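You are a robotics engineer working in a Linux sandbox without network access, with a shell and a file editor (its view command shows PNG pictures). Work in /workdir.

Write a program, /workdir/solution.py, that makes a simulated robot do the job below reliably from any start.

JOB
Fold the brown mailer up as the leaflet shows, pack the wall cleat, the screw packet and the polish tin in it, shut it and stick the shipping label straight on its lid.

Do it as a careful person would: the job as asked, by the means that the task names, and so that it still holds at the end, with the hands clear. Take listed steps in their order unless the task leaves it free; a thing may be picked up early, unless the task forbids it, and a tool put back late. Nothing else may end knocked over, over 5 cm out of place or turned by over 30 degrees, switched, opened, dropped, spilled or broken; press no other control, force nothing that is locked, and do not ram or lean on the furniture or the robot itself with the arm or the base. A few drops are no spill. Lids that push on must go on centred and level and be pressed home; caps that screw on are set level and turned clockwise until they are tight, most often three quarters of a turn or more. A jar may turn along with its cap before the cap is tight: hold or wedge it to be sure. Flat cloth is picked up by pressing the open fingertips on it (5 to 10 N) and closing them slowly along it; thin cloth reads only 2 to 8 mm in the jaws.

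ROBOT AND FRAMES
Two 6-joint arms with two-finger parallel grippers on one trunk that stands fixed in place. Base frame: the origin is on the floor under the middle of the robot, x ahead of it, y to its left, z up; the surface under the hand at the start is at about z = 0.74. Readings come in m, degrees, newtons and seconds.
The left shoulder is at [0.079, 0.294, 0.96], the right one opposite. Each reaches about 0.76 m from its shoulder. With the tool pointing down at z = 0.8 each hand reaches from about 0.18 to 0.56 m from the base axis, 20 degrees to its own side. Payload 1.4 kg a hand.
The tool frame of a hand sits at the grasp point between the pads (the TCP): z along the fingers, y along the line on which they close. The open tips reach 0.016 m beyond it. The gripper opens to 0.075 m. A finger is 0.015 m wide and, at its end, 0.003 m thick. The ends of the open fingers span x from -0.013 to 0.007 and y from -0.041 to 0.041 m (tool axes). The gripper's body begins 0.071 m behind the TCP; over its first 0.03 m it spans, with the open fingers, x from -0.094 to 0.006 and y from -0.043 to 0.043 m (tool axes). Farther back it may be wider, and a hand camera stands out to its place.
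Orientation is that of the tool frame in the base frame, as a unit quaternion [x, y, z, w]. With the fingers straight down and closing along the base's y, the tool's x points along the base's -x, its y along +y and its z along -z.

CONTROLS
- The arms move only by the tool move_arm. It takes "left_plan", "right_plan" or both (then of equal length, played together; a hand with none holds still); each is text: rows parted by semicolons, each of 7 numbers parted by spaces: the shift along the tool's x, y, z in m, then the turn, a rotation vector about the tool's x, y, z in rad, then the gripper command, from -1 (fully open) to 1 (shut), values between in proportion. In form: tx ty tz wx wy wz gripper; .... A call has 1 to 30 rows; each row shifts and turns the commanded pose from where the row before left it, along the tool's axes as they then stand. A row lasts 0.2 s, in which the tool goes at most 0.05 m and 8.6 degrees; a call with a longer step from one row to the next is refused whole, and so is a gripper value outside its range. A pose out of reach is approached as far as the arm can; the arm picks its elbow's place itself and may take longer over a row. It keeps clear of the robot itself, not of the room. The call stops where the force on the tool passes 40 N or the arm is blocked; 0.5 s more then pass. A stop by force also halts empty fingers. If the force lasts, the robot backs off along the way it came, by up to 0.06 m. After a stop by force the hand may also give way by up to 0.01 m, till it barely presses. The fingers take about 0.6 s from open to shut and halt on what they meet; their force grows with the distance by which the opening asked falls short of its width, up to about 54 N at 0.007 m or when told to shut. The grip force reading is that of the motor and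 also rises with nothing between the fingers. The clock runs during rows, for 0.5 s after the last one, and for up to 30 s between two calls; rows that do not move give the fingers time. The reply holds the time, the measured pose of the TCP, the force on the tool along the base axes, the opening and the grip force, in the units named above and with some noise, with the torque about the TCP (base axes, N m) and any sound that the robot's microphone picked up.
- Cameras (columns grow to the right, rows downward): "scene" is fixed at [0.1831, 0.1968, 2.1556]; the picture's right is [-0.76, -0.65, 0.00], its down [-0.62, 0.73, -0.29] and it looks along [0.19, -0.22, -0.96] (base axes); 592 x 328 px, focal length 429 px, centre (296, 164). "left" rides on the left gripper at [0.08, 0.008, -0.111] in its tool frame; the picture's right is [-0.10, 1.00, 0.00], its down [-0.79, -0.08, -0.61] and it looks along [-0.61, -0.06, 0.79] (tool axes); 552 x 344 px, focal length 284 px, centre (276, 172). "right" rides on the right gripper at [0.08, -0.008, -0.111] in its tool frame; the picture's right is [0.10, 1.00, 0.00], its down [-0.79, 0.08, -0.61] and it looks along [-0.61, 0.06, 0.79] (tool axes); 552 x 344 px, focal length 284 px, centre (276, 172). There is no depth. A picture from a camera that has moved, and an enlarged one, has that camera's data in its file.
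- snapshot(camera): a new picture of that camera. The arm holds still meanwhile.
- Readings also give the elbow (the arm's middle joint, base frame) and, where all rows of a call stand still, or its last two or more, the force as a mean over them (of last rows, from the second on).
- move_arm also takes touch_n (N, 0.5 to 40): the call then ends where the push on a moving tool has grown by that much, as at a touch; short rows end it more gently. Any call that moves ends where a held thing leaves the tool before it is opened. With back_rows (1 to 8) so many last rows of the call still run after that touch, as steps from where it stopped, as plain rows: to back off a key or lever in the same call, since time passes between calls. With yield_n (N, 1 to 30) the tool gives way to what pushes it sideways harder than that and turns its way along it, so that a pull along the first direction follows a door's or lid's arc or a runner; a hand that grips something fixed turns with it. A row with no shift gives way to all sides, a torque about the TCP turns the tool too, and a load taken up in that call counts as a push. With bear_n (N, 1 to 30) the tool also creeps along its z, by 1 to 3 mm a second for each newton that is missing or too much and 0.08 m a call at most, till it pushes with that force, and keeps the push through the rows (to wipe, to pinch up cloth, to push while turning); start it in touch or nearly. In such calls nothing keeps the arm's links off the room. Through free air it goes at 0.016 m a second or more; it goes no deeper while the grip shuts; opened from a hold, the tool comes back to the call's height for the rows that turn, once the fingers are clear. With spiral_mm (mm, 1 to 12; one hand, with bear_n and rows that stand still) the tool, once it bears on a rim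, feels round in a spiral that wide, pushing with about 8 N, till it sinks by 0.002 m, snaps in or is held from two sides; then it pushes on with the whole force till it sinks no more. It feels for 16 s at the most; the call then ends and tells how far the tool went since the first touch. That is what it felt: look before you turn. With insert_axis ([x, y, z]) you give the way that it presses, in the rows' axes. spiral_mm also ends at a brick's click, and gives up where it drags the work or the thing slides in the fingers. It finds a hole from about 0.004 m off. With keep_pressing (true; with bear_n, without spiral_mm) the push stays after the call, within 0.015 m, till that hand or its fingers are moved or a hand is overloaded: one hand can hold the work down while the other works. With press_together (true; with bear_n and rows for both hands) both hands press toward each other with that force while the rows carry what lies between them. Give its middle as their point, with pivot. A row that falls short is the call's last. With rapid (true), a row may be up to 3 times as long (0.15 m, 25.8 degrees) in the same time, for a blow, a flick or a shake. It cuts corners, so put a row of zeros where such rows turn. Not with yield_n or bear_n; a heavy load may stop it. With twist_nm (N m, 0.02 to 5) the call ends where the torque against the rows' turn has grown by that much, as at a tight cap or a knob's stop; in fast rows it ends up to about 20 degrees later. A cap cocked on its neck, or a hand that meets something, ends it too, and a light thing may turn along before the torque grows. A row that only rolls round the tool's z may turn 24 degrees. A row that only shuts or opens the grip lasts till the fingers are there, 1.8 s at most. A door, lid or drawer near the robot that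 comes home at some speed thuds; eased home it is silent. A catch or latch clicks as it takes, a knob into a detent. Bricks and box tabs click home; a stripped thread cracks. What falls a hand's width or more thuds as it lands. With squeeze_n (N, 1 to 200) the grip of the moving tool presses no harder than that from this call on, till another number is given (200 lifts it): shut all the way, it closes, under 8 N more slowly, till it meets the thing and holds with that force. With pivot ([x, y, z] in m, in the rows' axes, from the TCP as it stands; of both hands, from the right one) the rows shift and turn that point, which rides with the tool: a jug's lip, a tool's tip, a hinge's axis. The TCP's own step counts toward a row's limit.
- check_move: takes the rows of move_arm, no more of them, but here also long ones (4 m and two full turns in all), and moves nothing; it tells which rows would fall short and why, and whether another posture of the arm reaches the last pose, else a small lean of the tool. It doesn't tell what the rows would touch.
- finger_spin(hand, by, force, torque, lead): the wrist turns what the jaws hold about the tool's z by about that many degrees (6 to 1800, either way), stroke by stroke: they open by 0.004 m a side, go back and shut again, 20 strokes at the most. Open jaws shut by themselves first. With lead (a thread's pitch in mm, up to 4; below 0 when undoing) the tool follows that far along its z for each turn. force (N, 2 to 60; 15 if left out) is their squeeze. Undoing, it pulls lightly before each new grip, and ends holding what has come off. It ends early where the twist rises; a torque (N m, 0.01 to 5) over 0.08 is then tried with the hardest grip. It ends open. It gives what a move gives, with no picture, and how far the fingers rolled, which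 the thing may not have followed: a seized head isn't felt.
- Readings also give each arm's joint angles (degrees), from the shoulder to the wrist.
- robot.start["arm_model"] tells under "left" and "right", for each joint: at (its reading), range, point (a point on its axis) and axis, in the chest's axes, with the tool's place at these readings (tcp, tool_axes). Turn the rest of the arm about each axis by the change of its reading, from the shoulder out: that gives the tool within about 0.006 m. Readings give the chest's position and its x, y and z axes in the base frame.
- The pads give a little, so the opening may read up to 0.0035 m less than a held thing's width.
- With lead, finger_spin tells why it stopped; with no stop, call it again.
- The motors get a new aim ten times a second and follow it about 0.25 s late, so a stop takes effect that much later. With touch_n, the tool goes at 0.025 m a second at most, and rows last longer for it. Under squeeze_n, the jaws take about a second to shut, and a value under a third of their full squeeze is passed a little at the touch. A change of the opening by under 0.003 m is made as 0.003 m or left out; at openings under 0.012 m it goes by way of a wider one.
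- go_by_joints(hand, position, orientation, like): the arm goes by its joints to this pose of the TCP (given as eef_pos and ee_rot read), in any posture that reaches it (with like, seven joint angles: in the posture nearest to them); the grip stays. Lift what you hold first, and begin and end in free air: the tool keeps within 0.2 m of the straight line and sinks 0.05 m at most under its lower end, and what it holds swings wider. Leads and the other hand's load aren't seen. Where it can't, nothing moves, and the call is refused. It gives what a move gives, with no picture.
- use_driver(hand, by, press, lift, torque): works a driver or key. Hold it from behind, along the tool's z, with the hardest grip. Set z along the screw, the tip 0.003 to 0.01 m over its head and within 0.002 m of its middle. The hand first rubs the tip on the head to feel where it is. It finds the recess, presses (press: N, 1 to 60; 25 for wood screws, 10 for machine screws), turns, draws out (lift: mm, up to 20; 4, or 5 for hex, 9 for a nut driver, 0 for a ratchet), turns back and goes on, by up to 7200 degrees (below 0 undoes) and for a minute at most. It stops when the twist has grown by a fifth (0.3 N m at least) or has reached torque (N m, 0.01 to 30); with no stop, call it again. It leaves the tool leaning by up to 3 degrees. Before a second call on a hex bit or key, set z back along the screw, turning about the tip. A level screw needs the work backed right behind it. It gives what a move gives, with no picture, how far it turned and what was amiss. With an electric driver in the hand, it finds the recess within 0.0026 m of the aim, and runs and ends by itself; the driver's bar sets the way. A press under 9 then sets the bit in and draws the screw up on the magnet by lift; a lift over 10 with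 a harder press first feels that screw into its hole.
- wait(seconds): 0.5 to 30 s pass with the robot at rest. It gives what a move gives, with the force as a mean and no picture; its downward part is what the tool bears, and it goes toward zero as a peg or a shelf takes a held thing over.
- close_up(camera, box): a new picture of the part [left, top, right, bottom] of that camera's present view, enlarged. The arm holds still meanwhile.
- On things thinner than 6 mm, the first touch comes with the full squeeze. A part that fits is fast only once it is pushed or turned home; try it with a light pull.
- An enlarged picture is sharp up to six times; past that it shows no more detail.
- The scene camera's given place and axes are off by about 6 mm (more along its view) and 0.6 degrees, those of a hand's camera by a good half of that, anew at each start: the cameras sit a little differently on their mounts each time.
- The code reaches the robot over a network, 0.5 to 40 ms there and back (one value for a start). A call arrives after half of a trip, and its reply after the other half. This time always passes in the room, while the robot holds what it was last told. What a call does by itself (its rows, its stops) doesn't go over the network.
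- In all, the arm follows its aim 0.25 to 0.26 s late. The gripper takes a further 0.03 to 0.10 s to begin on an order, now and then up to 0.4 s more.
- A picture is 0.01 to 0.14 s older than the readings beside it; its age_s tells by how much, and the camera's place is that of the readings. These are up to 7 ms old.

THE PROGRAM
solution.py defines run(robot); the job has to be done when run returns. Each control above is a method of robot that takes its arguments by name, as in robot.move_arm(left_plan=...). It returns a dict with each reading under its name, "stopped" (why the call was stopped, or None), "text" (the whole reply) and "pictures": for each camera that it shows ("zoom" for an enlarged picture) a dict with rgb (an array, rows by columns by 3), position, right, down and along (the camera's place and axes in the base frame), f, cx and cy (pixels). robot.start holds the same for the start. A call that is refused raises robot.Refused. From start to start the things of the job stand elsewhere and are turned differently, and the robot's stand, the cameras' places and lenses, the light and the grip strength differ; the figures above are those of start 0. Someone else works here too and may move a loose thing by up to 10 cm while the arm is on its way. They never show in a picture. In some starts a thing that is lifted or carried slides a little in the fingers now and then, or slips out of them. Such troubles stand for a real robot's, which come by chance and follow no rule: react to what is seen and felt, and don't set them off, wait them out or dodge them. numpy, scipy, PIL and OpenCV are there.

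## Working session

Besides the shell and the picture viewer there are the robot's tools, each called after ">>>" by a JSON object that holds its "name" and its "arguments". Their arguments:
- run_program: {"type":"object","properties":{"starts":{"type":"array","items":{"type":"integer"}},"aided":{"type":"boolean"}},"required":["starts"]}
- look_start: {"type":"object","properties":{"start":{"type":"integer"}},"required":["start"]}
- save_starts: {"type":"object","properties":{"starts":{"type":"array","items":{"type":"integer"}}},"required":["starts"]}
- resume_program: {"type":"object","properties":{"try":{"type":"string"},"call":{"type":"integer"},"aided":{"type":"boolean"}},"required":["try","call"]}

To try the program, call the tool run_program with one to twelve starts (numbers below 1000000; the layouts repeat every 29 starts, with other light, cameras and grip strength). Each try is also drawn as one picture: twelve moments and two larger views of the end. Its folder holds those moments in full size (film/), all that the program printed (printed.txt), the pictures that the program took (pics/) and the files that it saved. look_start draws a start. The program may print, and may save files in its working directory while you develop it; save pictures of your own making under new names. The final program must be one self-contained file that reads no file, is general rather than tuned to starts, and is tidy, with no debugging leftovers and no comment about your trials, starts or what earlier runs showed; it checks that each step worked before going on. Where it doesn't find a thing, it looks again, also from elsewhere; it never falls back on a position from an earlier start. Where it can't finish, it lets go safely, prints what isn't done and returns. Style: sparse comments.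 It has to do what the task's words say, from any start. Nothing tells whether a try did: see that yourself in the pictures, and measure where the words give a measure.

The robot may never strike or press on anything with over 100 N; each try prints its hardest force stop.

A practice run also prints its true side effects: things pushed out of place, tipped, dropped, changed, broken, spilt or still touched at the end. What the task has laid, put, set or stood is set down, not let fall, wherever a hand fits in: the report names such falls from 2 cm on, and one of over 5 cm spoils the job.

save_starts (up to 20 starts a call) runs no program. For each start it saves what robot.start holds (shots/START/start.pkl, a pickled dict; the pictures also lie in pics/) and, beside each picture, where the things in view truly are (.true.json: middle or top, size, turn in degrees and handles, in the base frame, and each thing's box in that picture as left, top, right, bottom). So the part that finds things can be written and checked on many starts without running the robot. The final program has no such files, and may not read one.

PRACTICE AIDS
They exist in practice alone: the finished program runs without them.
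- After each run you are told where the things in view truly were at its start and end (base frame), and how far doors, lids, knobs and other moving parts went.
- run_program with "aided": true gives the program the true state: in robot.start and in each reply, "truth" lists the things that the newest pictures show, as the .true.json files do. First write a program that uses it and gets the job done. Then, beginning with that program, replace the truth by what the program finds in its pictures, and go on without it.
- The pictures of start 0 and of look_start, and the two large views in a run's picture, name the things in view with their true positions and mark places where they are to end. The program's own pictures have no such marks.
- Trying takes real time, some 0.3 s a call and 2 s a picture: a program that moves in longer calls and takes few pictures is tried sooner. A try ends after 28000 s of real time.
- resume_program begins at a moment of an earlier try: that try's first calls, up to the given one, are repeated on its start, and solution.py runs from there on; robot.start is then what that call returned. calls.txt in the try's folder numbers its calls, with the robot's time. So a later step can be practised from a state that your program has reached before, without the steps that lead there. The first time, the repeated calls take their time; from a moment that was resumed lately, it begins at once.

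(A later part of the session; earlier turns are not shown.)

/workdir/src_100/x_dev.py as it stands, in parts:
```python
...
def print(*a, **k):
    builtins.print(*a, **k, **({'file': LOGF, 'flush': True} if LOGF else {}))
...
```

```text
truly, parts that move: brown mailer left front ear turns from 90 (shut) to 0 (open) degrees: -0 at the start, -38.6 to 172 on the way, 89.6 at the end; brown mailer right front ear turns from 90 (shut) to 0 (open) degrees: -0 at the start, -38.6 to 172 on the way, 89.6 at the end; brown mailer right outer wall turns from 90 (shut) to 0 (open) degrees: 0 at the start, 0 to 90.4 on the way, 89.7 at the end; brown mailer right wall top turns from 90 (shut) to 0 (open) degrees: 0 at the start, 0 to 98 on the way, 79.2 at the end; brown mailer front wall turns from 90 (shut) to 0 (open) degrees: 0 at the start, 0 to 149.5 on the way, 89.4 at the end; brown mailer left outer wall turns from 90 (shut) to 0 (open) degrees: 0 at the start, -0.1 to 90.4 on the way, 89.7 at the end; brown mailer left wall top turns from 90 (shut) to 0 (open) degrees: 0 at the start, -0.2 to 98 on the way, 80.6 at the end; brown mailer left inner wall turns from 90 (shut) to 0 (open) degrees: 0 at the start, 0 to 108.5 on the way, 98.7 at the end
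The mailer is folded, packed, shut and labelled.

start 2012: the program ran to its end; ended at 958 s after 543 calls; force stops 0; side effects: none; picture: runs/100_start2012/film.png
truly, at the start (base frame, m): brown mailer middle [0.49, -0.072, 0.741], turned 62.0 degrees; wall cleat middle [0.38, 0.352, 0.748], turned 88.0 degrees; brown mailer inside top [0.486, -0.071, 0.743], turned 62.0 degrees; screw packet middle [0.516, 0.238, 0.748], turned -106.0 degrees; polish tin middle [0.411, 0.249, 0.748], turned 123.0 degrees; shipping label middle [0.428, -0.39, 0.815], turned -64.0 degrees; brown mailer left back ear middle [0.342, -0.141, 0.741], turned to 0.0 degrees (shut 90.0, open 0.0); brown mailer left lid wing middle [0.259, -0.084, 0.741], turned to 0.0 degrees (shut 90.0, open 0.0); brown mailer back wall middle [0.401, -0.026, 0.741], turned to -0.0 degrees (shut 90.0, open 0.0); brown mailer lid middle [0.314, 0.02, 0.741], turned to -0.0 degrees (shut 90.0, open 0.0); brown mailer left outer wall middle [0.426, -0.195, 0.741], turned to 0.0 degrees (shut 90.0, open 0.0); brown mailer left wall top middle [0.408, -0.228, 0.741], turned to 0.0 degrees (shut 90.0, open 0.0); brown mailer right lid wing middle [0.368, 0.125, 0.741], turned to 0.0 degrees (shut 90.0, open 0.0); brown mailer left inner wall middle [0.391, -0.261, 0.741], turned to 0.0 degrees (shut 90.0, open 0.0); brown mailer tuck flap middle [0.23, 0.064, 0.741], turned to -0.0 degrees (shut 90.0, open 0.0); brown mailer right back ear middle [0.463, 0.088, 0.741], turned to 0.0 degrees (shut 90.0, open 0.0)
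truly, at the end (base frame, m): brown mailer middle [0.431, 0.001, 0.741], turned -50.0 degrees; shipping label middle [0.442, -0.018, 0.81], turned -50.0 degrees; label feeder middle [0.458, -0.375, 0.777], turned -64.0 degrees; brown mailer left wall top middle [0.367, 0.078, 0.811], turned to 80.7 degrees (shut 90.0, open 0.0); brown mailer left outer wall middle [0.365, 0.081, 0.776], turned to 89.7 degrees (shut 90.0, open 0.0); brown mailer left lid wing middle [0.373, 0.071, 0.782], turned to 92.3 degrees (shut 90.0, open 0.0); brown mailer right front ear middle [0.467, -0.099, 0.775], turned to 89.6 degrees (shut 90.0, open 0.0); brown mailer front wall middle [0.381, -0.041, 0.776], turned to 89.3 degrees (shut 90.0, open 0.0); brown mailer tuck flap middle [0.383, -0.039, 0.775], turned to 88.6 degrees (shut 90.0, open 0.0); brown mailer right wall top middle [0.495, -0.076, 0.811], turned to 80.6 degrees (shut 90.0, open 0.0); brown mailer right lid wing middle [0.489, -0.069, 0.782], turned to 92.9 degrees (shut 90.0, open 0.0); brown mailer right outer wall middle [0.497, -0.079, 0.776], turned to 89.7 degrees (shut 90.0, open 0.0); brown mailer right inner wall middle [0.493, -0.073, 0.778], turned to 98.7 degrees (shut 90.0, open 0.0); brown mailer lid middle [0.432, 0.001, 0.808], turned to 91.0 degrees (shut 90.0, open 0.0); brown mailer back wall middle [0.481, 0.042, 0.776], turned to 91.0 degrees (shut 90.0, open 0.0); fence lock lever middle [0.64, 0.51, 0.935], turned to -0.0 degrees (shut 0.0, open 75.0)
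truly, parts that move: brown mailer left back ear turns from 90 (shut) to 0 (open) degrees: 0 at the start, 0 to 172 on the way, 89.6 at the end; brown mailer left lid wing turns from 90 (shut) to 0 (open) degrees: 0 at the start, 0 to 172 on the way, 92.3 at the end; brown mailer back wall turns from 90 (shut) to 0 (open) degrees: -0 at the start, -0 to 92 on the way, 91 at the end; brown mailer lid turns from 90 (shut) to 0 (open) degrees: -0 at the start, -52.6 to 91.1 on the way, 91 at the end; brown mailer left outer wall turns from 90 (shut) to 0 (open) degrees: 0 at the start, -0.1 to 90.4 on the way, 89.7 at the end; brown mailer left wall top turns from 90 (shut) to 0 (open) degrees: 0 at the start, 0 to 99 on the way, 80.7 at the end; brown mailer right lid wing turns from 90 (shut) to 0 (open) degrees: 0 at the start, -0.1 to 172 on the way, 92.9 at the end; brown mailer left inner wall turns from 90 (shut) to 0 (open) degrees: 0 at the start, 0 to 107.7 on the way, 98.7 at the end
The mailer is folded, packed, shut and labelled.
```

View /workdir/runs/100_start2007/film.png

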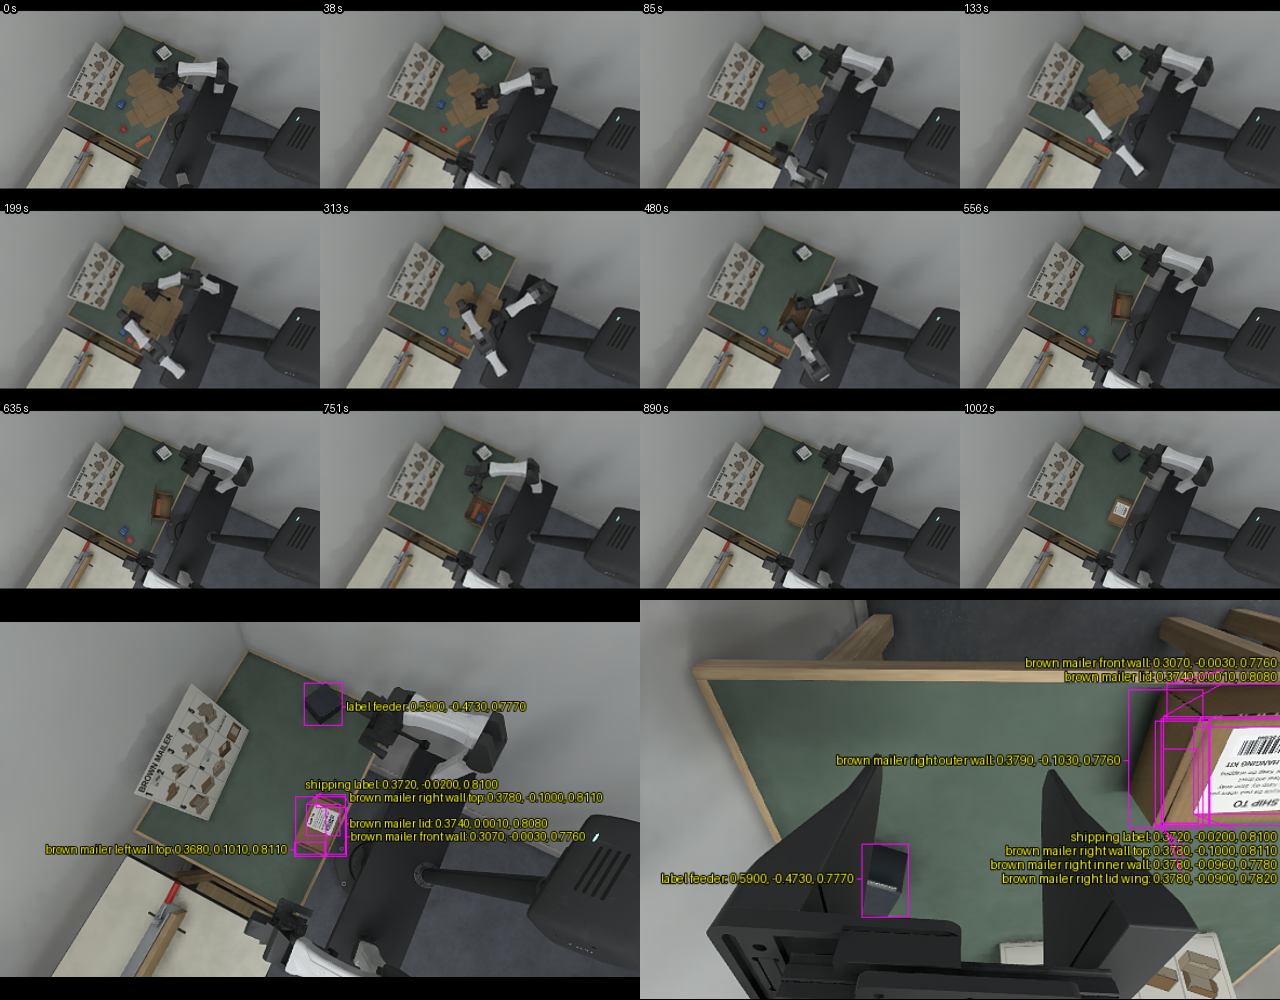

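```bash
cd /workdir && cat > /tmp/mont.py <<'E'
import sys,glob,cv2,numpy as np
rows=[]
runs=sorted(glob.glob('/workdir/runs/%s_*'%sys.argv[1]))
ims=[]
for r in runs:
    z=sorted(glob.glob(r+'/pics/*_zoom.png'))
    a=cv2.resize(cv2.imread(z[int(sys.argv[2])]),(320,178)); b=cv2.resize(cv2.imread(z[-1]),(320,178))
    ims+= [a,b]
    cv2.putText(a,r[-4:],(3,14),cv2.FONT_HERSHEY_SIMPLEX,0.5,(0,255,255),1)
while len(ims)%4: ims.append(np.zeros_like(ims[0]))
cv2.imwrite('/tmp/m.png',np.vstack([np.hstack(ims[i:i+4]) for i in range(0,len(ims),4)]))
E
python3 - <<'E'
import glob
for r in sorted(glob.glob('/workdir/runs/100_*'))[:3]:
    print([f.split('/')[-1][:-4] for f in sorted(glob.glob(r+'/pics/*.png'))[-16:]])
E
python3 /tmp/mont.py 100 -8
```

```text
['414_scene', '416_left', '437_zoom', '438_zoom', '447_zoom', '463_zoom', '479_zoom', '498_zoom', '515_zoom', '517_left', '521_right', '527_right', '535_zoom', '540_zoom', '576_zoom', '577_zoom']
['461_right', '468_zoom', '469_scene', '470_zoom', '473_right', '477_right', '486_zoom', '487_scene', '488_zoom', '492_zoom', '493_left', '496_right', '533_zoom', '534_scene', '535_zoom', '536_zoom']
['530_right', '536_zoom', '537_scene', '538_zoom', '541_right', '546_right', '555_zoom', '556_scene', '557_zoom', '562_zoom', '563_left', '566_right', '602_zoom', '603_scene', '604_zoom', '605_zoom']
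```

View /tmp/m.png

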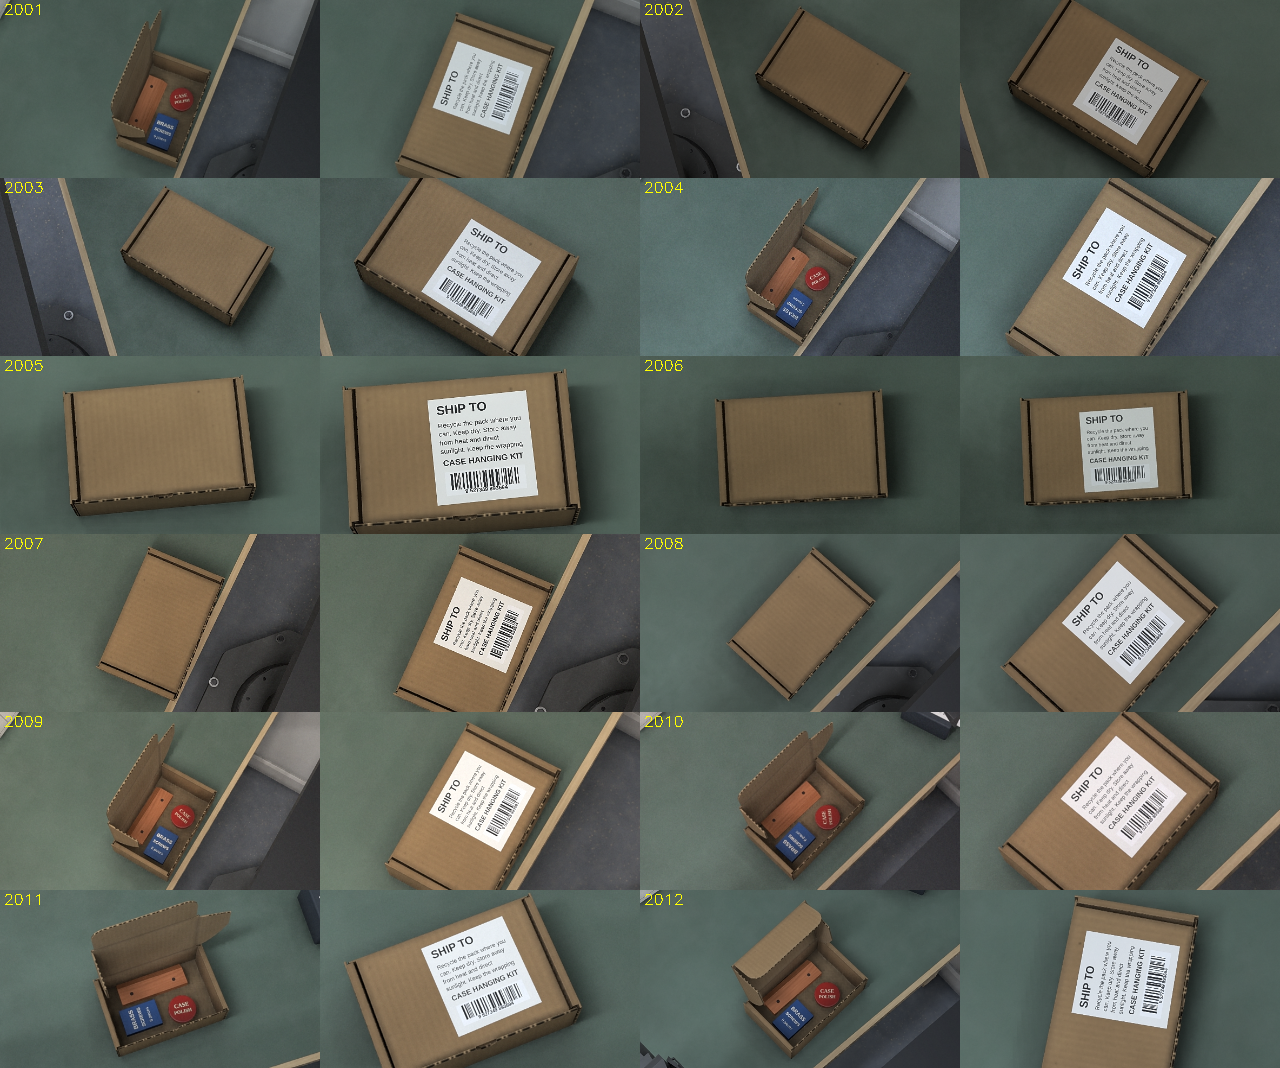

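```bash
cd /workdir && cat > /tmp/mont.py <<'E'
import sys,glob,cv2,numpy as np
runs=sorted(glob.glob('/workdir/runs/%s_*'%sys.argv[1])); ims=[]
def blue(f):
    i=cv2.imread(f).astype(int); r=((i[...,2]>1.9*i[...,1])&(i[...,2]>1.9*i[...,0])&(i[...,2]>50)&(i[...,1]<1.25*i[...,0])).sum(); b=((i[...,0]>1.9*i[...,2])&(i[...,0]>50)).sum(); return min(r,b)
for r in runs:
    z=sorted(glob.glob(r+'/pics/*_zoom.png'))
    k=[f for f in z[-22:] if blue(f)>150]
    a=cv2.resize(cv2.imread((k or z)[-1]),(320,178)); b=cv2.resize(cv2.imread(z[-1]),(320,178))
    ims+= [a,b]
    cv2.putText(a,r[-4:],(3,14),cv2.FONT_HERSHEY_SIMPLEX,0.5,(0,255,255),1)
while len(ims)%4: ims.append(np.zeros_like(ims[0]))
cv2.imwrite('/tmp/m.png',np.vstack([np.hstack(ims[i:i+4]) for i in range(0,len(ims),4)]))
E
python3 /tmp/mont.py 100; cmp solution.py final_100.py && echo same
```

```text
same
```

View /tmp/m.png

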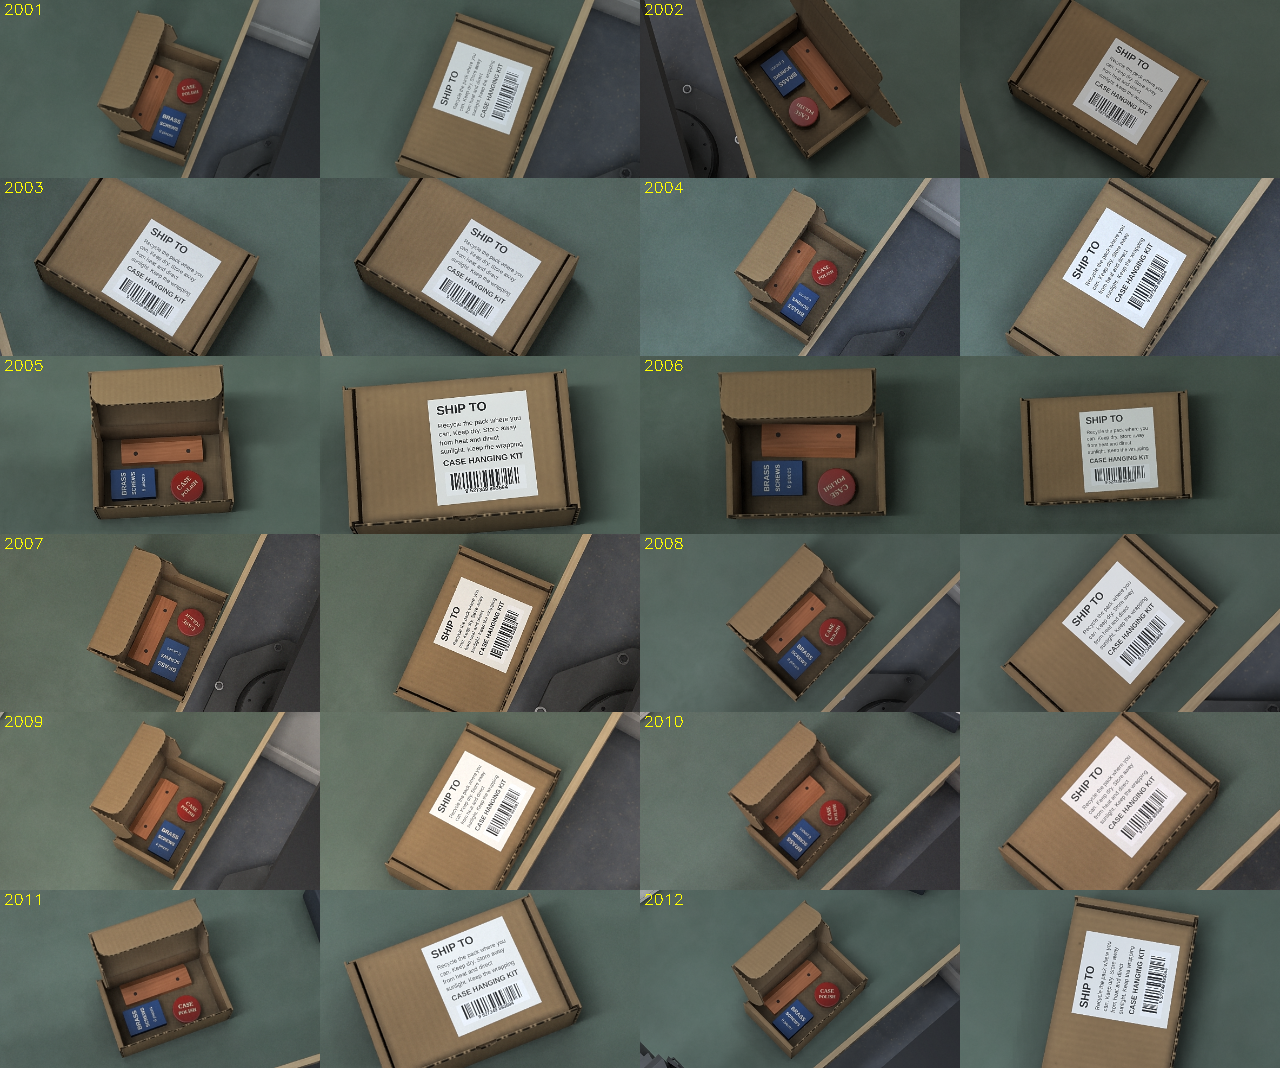

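>>> {"name": "run_program", "arguments": {"starts": [2013,2014,2015,2016,2017,2018,2019,2020,2021,2022,2023,2024], "aided": false}}

```text
start 2013: the program ran to its end; ended at 864 s after 495 calls; force stops 0; side effects: none; picture: runs/101_start2013/film.png
truly, at the start (base frame, m): brown mailer middle [0.356, -0.05, 0.741], turned -82.0 degrees; wall cleat middle [0.343, 0.254, 0.748], turned 101.0 degrees; brown mailer inside top [0.36, -0.049, 0.743], turned -82.0 degrees; screw packet middle [0.514, 0.222, 0.748], turned -135.0 degrees; polish tin middle [0.543, 0.364, 0.748], turned 14.0 degrees; shipping label middle [0.352, -0.382, 0.815], turned -80.0 degrees; brown mailer left inner wall middle [0.326, 0.161, 0.741], turned to 0.0 degrees (shut 90.0, open 0.0); brown mailer front wall middle [0.258, -0.064, 0.741], turned to 0.0 degrees (shut 90.0, open 0.0); brown mailer left wall top middle [0.331, 0.124, 0.741], turned to 0.0 degrees (shut 90.0, open 0.0); brown mailer right front ear middle [0.277, -0.192, 0.741], turned to 0.0 degrees (shut 90.0, open 0.0); brown mailer right outer wall middle [0.376, -0.187, 0.741], turned to 0.0 degrees (shut 90.0, open 0.0); brown mailer left outer wall middle [0.337, 0.087, 0.741], turned to 0.0 degrees (shut 90.0, open 0.0); brown mailer left back ear middle [0.436, 0.092, 0.741], turned to 0.0 degrees (shut 90.0, open 0.0); brown mailer right wall top middle [0.382, -0.224, 0.741], turned to 0.0 degrees (shut 90.0, open 0.0); brown mailer back wall middle [0.456, -0.036, 0.741], turned to -0.0 degrees (shut 90.0, open 0.0); brown mailer right back ear middle [0.473, -0.164, 0.741], turned to 0.0 degrees (shut 90.0, open 0.0)
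truly, at the end (base frame, m): brown mailer middle [0.37, 0.001, 0.741], turned -86.0 degrees; shipping label middle [0.373, -0.022, 0.81], turned -85.0 degrees; label feeder middle [0.385, -0.377, 0.777], turned -80.0 degrees; brown mailer left wall top middle [0.363, 0.1, 0.811], turned to 80.2 degrees (shut 90.0, open 0.0); brown mailer right wall top middle [0.377, -0.099, 0.811], turned to 80.3 degrees (shut 90.0, open 0.0); brown mailer right front ear middle [0.341, -0.102, 0.775], turned to 89.6 degrees (shut 90.0, open 0.0); brown mailer left outer wall middle [0.363, 0.104, 0.776], turned to 89.7 degrees (shut 90.0, open 0.0); brown mailer left inner wall middle [0.363, 0.097, 0.778], turned to 99.2 degrees (shut 90.0, open 0.0); brown mailer left lid wing middle [0.364, 0.091, 0.782], turned to 92.7 degrees (shut 90.0, open 0.0); brown mailer right outer wall middle [0.378, -0.103, 0.776], turned to 89.7 degrees (shut 90.0, open 0.0); brown mailer right inner wall middle [0.377, -0.096, 0.778], turned to 99.0 degrees (shut 90.0, open 0.0); brown mailer right lid wing middle [0.377, -0.09, 0.782], turned to 92.2 degrees (shut 90.0, open 0.0); brown mailer lid middle [0.37, 0.001, 0.808], turned to 90.9 degrees (shut 90.0, open 0.0); brown mailer front wall middle [0.304, -0.004, 0.776], turned to 89.3 degrees (shut 90.0, open 0.0); brown mailer tuck flap middle [0.307, -0.004, 0.775], turned to 88.7 degrees (shut 90.0, open 0.0); brown mailer back wall middle [0.435, 0.005, 0.776], turned to 91.0 degrees (shut 90.0, open 0.0)
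truly, parts that move: brown mailer left inner wall turns from 90 (shut) to 0 (open) degrees: 0 at the start, 0 to 108.2 on the way, 99.2 at the end; brown mailer front wall turns from 90 (shut) to 0 (open) degrees: 0 at the start, 0 to 153.5 on the way, 89.3 at the end; brown mailer left wall top turns from 90 (shut) to 0 (open) degrees: 0 at the start, -0.2 to 98.2 on the way, 80.2 at the end; brown mailer right front ear turns from 90 (shut) to 0 (open) degrees: 0 at the start, -53.4 to 172 on the way, 89.6 at the end; brown mailer right outer wall turns from 90 (shut) to 0 (open) degrees: 0 at the start, 0 to 90.4 on the way, 89.7 at the end; brown mailer left outer wall turns from 90 (shut) to 0 (open) degrees: 0 at the start, -0.3 to 90.4 on the way, 89.7 at the end; brown mailer left back ear turns from 90 (shut) to 0 (open) degrees: 0 at the start, 0 to 172 on the way, 89.6 at the end; brown mailer right wall top turns from 90 (shut) to 0 (open) degrees: 0 at the start, 0 to 98.1 on the way, 80.3 at the end
The mailer is folded, packed, shut and labelled.

start 2014: the program ran to its end; ended at 923 s after 536 calls; force stops 1, the hardest at 40 N; side effects: none; picture: runs/101_start2014/film.png
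truly, at the start (base frame, m): brown mailer middle [0.372, -0.091, 0.741], turned -102.0 degrees; wall cleat middle [0.335, 0.272, 0.748], turned -50.0 degrees; brown mailer inside top [0.376, -0.092, 0.743], turned -102.0 degrees; screw packet middle [0.613, 0.127, 0.748], turned 154.0 degrees; polish tin middle [0.507, 0.255, 0.748], turned -177.0 degrees; shipping label middle [0.498, -0.425, 0.815], turned -74.0 degrees; brown mailer right outer wall middle [0.343, -0.225, 0.741], turned to 0.0 degrees (shut 90.0, open 0.0); brown mailer left inner wall middle [0.418, 0.117, 0.741], turned to 0.0 degrees (shut 90.0, open 0.0); brown mailer right wall top middle [0.334, -0.262, 0.741], turned to 0.0 degrees (shut 90.0, open 0.0); brown mailer left wall top middle [0.41, 0.081, 0.741], turned to 0.0 degrees (shut 90.0, open 0.0); brown mailer right front ear middle [0.248, -0.196, 0.741], turned to -0.0 degrees (shut 90.0, open 0.0); brown mailer right back ear middle [0.441, -0.238, 0.741], turned to 0.0 degrees (shut 90.0, open 0.0); brown mailer left front ear middle [0.304, 0.057, 0.741], turned to -0.0 degrees (shut 90.0, open 0.0); brown mailer right inner wall middle [0.326, -0.299, 0.741], turned to 0.0 degrees (shut 90.0, open 0.0); brown mailer front wall middle [0.275, -0.069, 0.741], turned to 0.0 degrees (shut 90.0, open 0.0); brown mailer back wall middle [0.47, -0.112, 0.741], turned to -0.0 degrees (shut 90.0, open 0.0)
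truly, at the end (base frame, m): shipping label middle [0.374, -0.026, 0.81], turned -85.0 degrees; brown mailer left wall top middle [0.363, 0.096, 0.811], turned to 80.1 degrees (shut 90.0, open 0.0); brown mailer right wall top middle [0.378, -0.103, 0.811], turned to 80.7 degrees (shut 90.0, open 0.0); brown mailer right front ear middle [0.342, -0.106, 0.775], turned to 89.6 degrees (shut 90.0, open 0.0); brown mailer left outer wall middle [0.363, 0.1, 0.776], turned to 89.7 degrees (shut 90.0, open 0.0); brown mailer right outer wall middle [0.378, -0.107, 0.776], turned to 89.7 degrees (shut 90.0, open 0.0); brown mailer left inner wall middle [0.364, 0.093, 0.778], turned to 99.2 degrees (shut 90.0, open 0.0); brown mailer left lid wing middle [0.364, 0.087, 0.782], turned to 92.3 degrees (shut 90.0, open 0.0); brown mailer right inner wall middle [0.378, -0.1, 0.778], turned to 98.6 degrees (shut 90.0, open 0.0); brown mailer right lid wing middle [0.378, -0.094, 0.782], turned to 92.5 degrees (shut 90.0, open 0.0); label feeder middle [0.53, -0.416, 0.777], turned -74.0 degrees; brown mailer front wall middle [0.305, -0.008, 0.776], turned to 89.3 degrees (shut 90.0, open 0.0); brown mailer lid middle [0.371, -0.004, 0.808], turned to 91.0 degrees (shut 90.0, open 0.0); brown mailer tuck flap middle [0.308, -0.008, 0.775], turned to 88.6 degrees (shut 90.0, open 0.0); fence lock lever middle [0.64, 0.46, 0.935], turned to -0.0 degrees (shut 0.0, open 75.0); brown mailer back wall middle [0.435, 0.001, 0.776], turned to 91.0 degrees (shut 90.0, open 0.0)
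truly, parts that move: brown mailer right outer wall turns from 90 (shut) to 0 (open) degrees: 0 at the start, 0 to 90.4 on the way, 89.7 at the end; brown mailer left inner wall turns from 90 (shut) to 0 (open) degrees: 0 at the start, 0 to 110 on the way, 99.2 at the end; brown mailer right wall top turns from 90 (shut) to 0 (open) degrees: 0 at the start, 0 to 98 on the way, 80.7 at the end; brown mailer left wall top turns from 90 (shut) to 0 (open) degrees: 0 at the start, -0.3 to 98 on the way, 80.1 at the end; brown mailer right front ear turns from 90 (shut) to 0 (open) degrees: -0 at the start, -29.7 to 172 on the way, 89.6 at the end; brown mailer right back ear turns from 90 (shut) to 0 (open) degrees: 0 at the start, 0 to 172 on the way, 89.6 at the end; brown mailer left front ear turns from 90 (shut) to 0 (open) degrees: -0 at the start, -29.7 to 172 on the way, 89.6 at the end; brown mailer right inner wall turns from 90 (shut) to 0 (open) degrees: 0 at the start, 0 to 102.7 on the way, 98.6 at the end
The mailer is folded, packed, shut and labelled.

start 2015: the program ran to its end; ended at 1238 s after 728 calls; force stops 1, the hardest at 40 N; side effects: kit label is still touched; picture: runs/101_start2015/film.png
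truly, at the start (base frame, m): brown mailer middle [0.339, 0.052, 0.741], turned -116.0 degrees; wall cleat middle [0.228, 0.311, 0.748], turned -141.0 degrees; brown mailer inside top [0.343, 0.05, 0.743], turned -116.0 degrees; screw packet middle [0.509, 0.37, 0.748], turned -59.0 degrees; polish tin middle [0.509, 0.192, 0.748], turned -177.0 degrees; shipping label middle [0.248, -0.387, 0.815], turned -108.0 degrees; brown mailer left front ear middle [0.308, 0.211, 0.741], turned to -0.0 degrees (shut 90.0, open 0.0); brown mailer right back ear middle [0.371, -0.108, 0.741], turned to 0.0 degrees (shut 90.0, open 0.0); brown mailer right outer wall middle [0.278, -0.072, 0.741], turned to 0.0 degrees (shut 90.0, open 0.0); brown mailer right wall top middle [0.262, -0.106, 0.741], turned to 0.0 degrees (shut 90.0, open 0.0); brown mailer right inner wall middle [0.245, -0.14, 0.741], turned to 0.0 degrees (shut 90.0, open 0.0); brown mailer left wall top middle [0.417, 0.209, 0.741], turned to 0.0 degrees (shut 90.0, open 0.0); brown mailer left outer wall middle [0.4, 0.175, 0.741], turned to 0.0 degrees (shut 90.0, open 0.0); brown mailer left inner wall middle [0.433, 0.243, 0.741], turned to 0.0 degrees (shut 90.0, open 0.0); brown mailer back wall middle [0.429, 0.007, 0.741], turned to -0.0 degrees (shut 90.0, open 0.0); brown mailer right front ear middle [0.193, -0.021, 0.741], turned to -0.0 degrees (shut 90.0, open 0.0)
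truly, at the end (base frame, m): brown mailer middle [0.429, 0.0, 0.741], turned -69.0 degrees; shipping label middle [0.273, -0.281, 0.922], turned 176.0 degrees; label feeder middle [0.28, -0.397, 0.777], turned -108.0 degrees; brown mailer left wall top middle [0.393, 0.094, 0.811], turned to 80.4 degrees (shut 90.0, open 0.0); brown mailer left outer wall middle [0.392, 0.097, 0.776], turned to 89.7 degrees (shut 90.0, open 0.0); brown mailer left inner wall middle [0.395, 0.091, 0.778], turned to 98.9 degrees (shut 90.0, open 0.0); brown mailer left lid wing middle [0.397, 0.086, 0.782], turned to 92.6 degrees (shut 90.0, open 0.0); brown mailer right front ear middle [0.431, -0.106, 0.775], turned to 89.6 degrees (shut 90.0, open 0.0); brown mailer right wall top middle [0.465, -0.093, 0.811], turned to 81.0 degrees (shut 90.0, open 0.0); brown mailer right outer wall middle [0.466, -0.096, 0.776], turned to 89.7 degrees (shut 90.0, open 0.0); brown mailer right lid wing middle [0.462, -0.084, 0.782], turned to 92.4 degrees (shut 90.0, open 0.0); brown mailer right inner wall middle [0.463, -0.09, 0.778], turned to 98.3 degrees (shut 90.0, open 0.0); fence lock lever middle [0.54, 0.56, 0.935], turned to -0.0 degrees (shut 0.0, open 75.0); brown mailer front wall middle [0.367, -0.023, 0.776], turned to 89.3 degrees (shut 90.0, open 0.0); brown mailer tuck flap middle [0.37, -0.022, 0.775], turned to 88.6 degrees (shut 90.0, open 0.0); brown mailer lid middle [0.429, 0.001, 0.808], turned to 91.1 degrees (shut 90.0, open 0.0)
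truly, parts that move: brown mailer left front ear turns from 90 (shut) to 0 (open) degrees: -0 at the start, -43.3 to 172 on the way, 89.6 at the end; brown mailer right back ear turns from 90 (shut) to 0 (open) degrees: 0 at the start, 0 to 172 on the way, 89.6 at the end; brown mailer right outer wall turns from 90 (shut) to 0 (open) degrees: 0 at the start, 0 to 90.4 on the way, 89.7 at the end; brown mailer right wall top turns from 90 (shut) to 0 (open) degrees: 0 at the start, -0.2 to 98.1 on the way, 81 at the end; brown mailer right inner wall turns from 90 (shut) to 0 (open) degrees: 0 at the start, 0 to 108 on the way, 98.3 at the end; brown mailer left wall top turns from 90 (shut) to 0 (open) degrees: 0 at the start, -0.3 to 98.7 on the way, 80.4 at the end; brown mailer left outer wall turns from 90 (shut) to 0 (open) degrees: 0 at the start, -0.3 to 90.4 on the way, 89.7 at the end; brown mailer left inner wall turns from 90 (shut) to 0 (open) degrees: 0 at the start, 0 to 110.5 on the way, 98.9 at the end
Looking again, as stopped in row 1 (left hand): the held thing left the tool; the commanded pose is now the measured one
Looking again, as a pose was out of reach
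Letting go, as the label does not lie straight on the lid
Not done: sticking on the label

start 2016: the program ran to its end; ended at 1099 s after 615 calls; force stops 1, the hardest at 40 N; side effects: none; picture: runs/101_start2016/film.png
truly, at the start (base frame, m): brown mailer middle [0.439, -0.01, 0.741], turned 156.0 degrees; wall cleat middle [0.307, 0.269, 0.748], turned -11.0 degrees; brown mailer inside top [0.437, -0.014, 0.743], turned 156.0 degrees; screw packet middle [0.612, 0.212, 0.748], turned 112.0 degrees; polish tin middle [0.476, 0.208, 0.748], turned -41.0 degrees; shipping label middle [0.397, -0.412, 0.815], turned -88.0 degrees; brown mailer right back ear middle [0.28, -0.046, 0.741], turned to 0.0 degrees (shut 90.0, open 0.0); brown mailer back wall middle [0.397, -0.101, 0.741], turned to -0.0 degrees (shut 90.0, open 0.0); brown mailer right lid wing middle [0.249, -0.143, 0.741], turned to 0.0 degrees (shut 90.0, open 0.0); brown mailer lid middle [0.357, -0.191, 0.741], turned to -0.0 degrees (shut 90.0, open 0.0); brown mailer right outer wall middle [0.313, 0.047, 0.741], turned to -0.0 degrees (shut 90.0, open 0.0); brown mailer right front ear middle [0.362, 0.134, 0.741], turned to -0.0 degrees (shut 90.0, open 0.0); brown mailer right inner wall middle [0.245, 0.078, 0.741], turned to -0.0 degrees (shut 90.0, open 0.0); brown mailer right wall top middle [0.279, 0.063, 0.741], turned to -0.0 degrees (shut 90.0, open 0.0); brown mailer tuck flap middle [0.317, -0.277, 0.741], turned to -0.0 degrees (shut 90.0, open 0.0); brown mailer left back ear middle [0.516, -0.153, 0.741], turned to 0.0 degrees (shut 90.0, open 0.0)
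truly, at the end (base frame, m): brown mailer middle [0.373, 0.003, 0.741], turned -87.0 degrees; shipping label middle [0.379, -0.016, 0.81], turned -86.0 degrees; label feeder middle [0.43, -0.411, 0.777], turned -88.0 degrees; brown mailer left wall top middle [0.368, 0.103, 0.811], turned to 79.8 degrees (shut 90.0, open 0.0); brown mailer right wall top middle [0.377, -0.097, 0.811], turned to 80.6 degrees (shut 90.0, open 0.0); brown mailer left front ear middle [0.332, 0.102, 0.775], turned to 89.6 degrees (shut 90.0, open 0.0); brown mailer left outer wall middle [0.368, 0.107, 0.776], turned to 89.7 degrees (shut 90.0, open 0.0); brown mailer left inner wall middle [0.368, 0.1, 0.778], turned to 99.5 degrees (shut 90.0, open 0.0); brown mailer left lid wing middle [0.369, 0.094, 0.782], turned to 92.3 degrees (shut 90.0, open 0.0); brown mailer right outer wall middle [0.378, -0.1, 0.776], turned to 89.7 degrees (shut 90.0, open 0.0); brown mailer right inner wall middle [0.377, -0.093, 0.778], turned to 98.8 degrees (shut 90.0, open 0.0); brown mailer right lid wing middle [0.377, -0.088, 0.782], turned to 92.1 degrees (shut 90.0, open 0.0); brown mailer lid middle [0.373, 0.003, 0.808], turned to 91.1 degrees (shut 90.0, open 0.0); brown mailer front wall middle [0.307, 0.0, 0.776], turned to 89.4 degrees (shut 90.0, open 0.0); brown mailer tuck flap middle [0.31, 0.0, 0.775], turned to 88.6 degrees (shut 90.0, open 0.0); brown mailer back wall middle [0.438, 0.006, 0.776], turned to 91.0 degrees (shut 90.0, open 0.0)
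truly, parts that move: brown mailer right back ear turns from 90 (shut) to 0 (open) degrees: 0 at the start, 0 to 172 on the way, 89.6 at the end; brown mailer back wall turns from 90 (shut) to 0 (open) degrees: -0 at the start, -0.1 to 92 on the way, 91 at the end; brown mailer right lid wing turns from 90 (shut) to 0 (open) degrees: 0 at the start, 0 to 172 on the way, 92.1 at the end; brown mailer lid turns from 90 (shut) to 0 (open) degrees: -0 at the start, -54.4 to 91.1 on the way, 91.1 at the end; brown mailer right outer wall turns from 90 (shut) to 0 (open) degrees: -0 at the start, -0 to 90.4 on the way, 89.7 at the end; brown mailer right front ear turns from 90 (shut) to 0 (open) degrees: -0 at the start, -27.9 to 172 on the way, 89.6 at the end; brown mailer right inner wall turns from 90 (shut) to 0 (open) degrees: -0 at the start, -0.1 to 108.7 on the way, 98.8 at the end; brown mailer right wall top turns from 90 (shut) to 0 (open) degrees: -0 at the start, -0.1 to 97.9 on the way, 80.6 at the end
The mailer is folded, packed, shut and labelled.

start 2017: the program ran to its end; ended at 839 s after 468 calls; force stops 0; side effects: none; picture: runs/101_start2017/film.png
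truly, at the start (base frame, m): brown mailer middle [0.359, -0.008, 0.741], turned -86.0 degrees; wall cleat middle [0.361, 0.336, 0.748], turned 73.0 degrees; brown mailer inside top [0.363, -0.008, 0.743], turned -86.0 degrees; screw packet middle [0.631, 0.23, 0.748], turned -30.0 degrees; polish tin middle [0.496, 0.379, 0.748], turned -11.0 degrees; shipping label middle [0.49, -0.328, 0.815], turned -81.0 degrees; brown mailer front wall middle [0.26, -0.015, 0.741], turned to 0.0 degrees (shut 90.0, open 0.0); brown mailer left inner wall middle [0.345, 0.204, 0.741], turned to 0.0 degrees (shut 90.0, open 0.0); brown mailer right front ear middle [0.269, -0.144, 0.741], turned to -0.0 degrees (shut 90.0, open 0.0); brown mailer left wall top middle [0.347, 0.167, 0.741], turned to 0.0 degrees (shut 90.0, open 0.0); brown mailer left front ear middle [0.252, 0.114, 0.741], turned to -0.0 degrees (shut 90.0, open 0.0); brown mailer left outer wall middle [0.35, 0.129, 0.741], turned to 0.0 degrees (shut 90.0, open 0.0); brown mailer right outer wall middle [0.368, -0.146, 0.741], turned to 0.0 degrees (shut 90.0, open 0.0); brown mailer right wall top middle [0.371, -0.184, 0.741], turned to 0.0 degrees (shut 90.0, open 0.0); brown mailer back wall middle [0.459, -0.002, 0.741], turned to -0.0 degrees (shut 90.0, open 0.0); brown mailer left back ear middle [0.449, 0.128, 0.741], turned to 0.0 degrees (shut 90.0, open 0.0)
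truly, at the end (base frame, m): brown mailer middle [0.367, 0.023, 0.741], turned -87.0 degrees; shipping label middle [0.367, -0.001, 0.81], turned -87.0 degrees; brown mailer left wall top middle [0.361, 0.123, 0.811], turned to 80.8 degrees (shut 90.0, open 0.0); brown mailer left outer wall middle [0.361, 0.126, 0.776], turned to 89.7 degrees (shut 90.0, open 0.0); brown mailer left inner wall middle [0.362, 0.119, 0.778], turned to 98.5 degrees (shut 90.0, open 0.0); brown mailer left lid wing middle [0.362, 0.113, 0.782], turned to 92.4 degrees (shut 90.0, open 0.0); brown mailer right wall top middle [0.373, -0.077, 0.811], turned to 81.3 degrees (shut 90.0, open 0.0); brown mailer right front ear middle [0.337, -0.079, 0.775], turned to 89.6 degrees (shut 90.0, open 0.0); label feeder middle [0.522, -0.323, 0.777], turned -81.0 degrees; brown mailer right outer wall middle [0.373, -0.081, 0.776], turned to 89.7 degrees (shut 90.0, open 0.0); brown mailer right inner wall middle [0.373, -0.074, 0.778], turned to 98.0 degrees (shut 90.0, open 0.0); brown mailer right lid wing middle [0.372, -0.068, 0.782], turned to 92.7 degrees (shut 90.0, open 0.0); brown mailer lid middle [0.367, 0.023, 0.808], turned to 90.9 degrees (shut 90.0, open 0.0); brown mailer front wall middle [0.301, 0.019, 0.776], turned to 89.3 degrees (shut 90.0, open 0.0); brown mailer tuck flap middle [0.304, 0.019, 0.775], turned to 88.7 degrees (shut 90.0, open 0.0); brown mailer back wall middle [0.432, 0.026, 0.776], turned to 91.0 degrees (shut 90.0, open 0.0)
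truly, parts that move: brown mailer front wall turns from 90 (shut) to 0 (open) degrees: 0 at the start, 0 to 146.9 on the way, 89.3 at the end; brown mailer left inner wall turns from 90 (shut) to 0 (open) degrees: 0 at the start, 0 to 109.5 on the way, 98.5 at the end; brown mailer right front ear turns from 90 (shut) to 0 (open) degrees: -0 at the start, -27.9 to 172 on the way, 89.6 at the end; brown mailer left wall top turns from 90 (shut) to 0 (open) degrees: 0 at the start, 0 to 98.2 on the way, 80.8 at the end; brown mailer left front ear turns from 90 (shut) to 0 (open) degrees: -0 at the start, -27.9 to 172 on the way, 89.6 at the end; brown mailer left outer wall turns from 90 (shut) to 0 (open) degrees: 0 at the start, 0 to 90.4 on the way, 89.7 at the end; brown mailer right outer wall turns from 90 (shut) to 0 (open) degrees: 0 at the start, 0 to 90.4 on the way, 89.7 at the end; brown mailer right wall top turns from 90 (shut) to 0 (open) degrees: 0 at the start, -0.3 to 98.2 on the way, 81.3 at the end
The mailer is folded, packed, shut and labelled.

start 2018: the program ran to its end; ended at 1302 s after 770 calls; force stops 0; side effects: none; picture: runs/101_start2018/film.png
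truly, at the start (base frame, m): brown mailer middle [0.441, -0.206, 0.741], turned -98.0 degrees; wall cleat middle [0.414, 0.129, 0.748], turned 72.0 degrees; brown mailer inside top [0.445, -0.207, 0.743], turned -98.0 degrees; screw packet middle [0.63, -0.005, 0.748], turned -118.0 degrees; polish tin middle [0.658, 0.185, 0.748], turned -47.0 degrees; shipping label middle [0.451, -0.588, 0.815], turned -101.0 degrees; brown mailer front wall middle [0.342, -0.192, 0.741], turned to 0.0 degrees (shut 90.0, open 0.0); brown mailer right front ear middle [0.325, -0.321, 0.741], turned to -0.0 degrees (shut 90.0, open 0.0); brown mailer right outer wall middle [0.421, -0.343, 0.741], turned to 0.0 degrees (shut 90.0, open 0.0); brown mailer right wall top middle [0.416, -0.381, 0.741], turned to 0.0 degrees (shut 90.0, open 0.0); brown mailer left front ear middle [0.362, -0.064, 0.741], turned to -0.0 degrees (shut 90.0, open 0.0); brown mailer right inner wall middle [0.411, -0.417, 0.741], turned to 0.0 degrees (shut 90.0, open 0.0); brown mailer left outer wall middle [0.46, -0.07, 0.741], turned to 0.0 degrees (shut 90.0, open 0.0); brown mailer back wall middle [0.54, -0.221, 0.741], turned to -0.0 degrees (shut 90.0, open 0.0); brown mailer right back ear middle [0.52, -0.349, 0.741], turned to 0.0 degrees (shut 90.0, open 0.0); brown mailer left wall top middle [0.466, -0.032, 0.741], turned to 0.0 degrees (shut 90.0, open 0.0)
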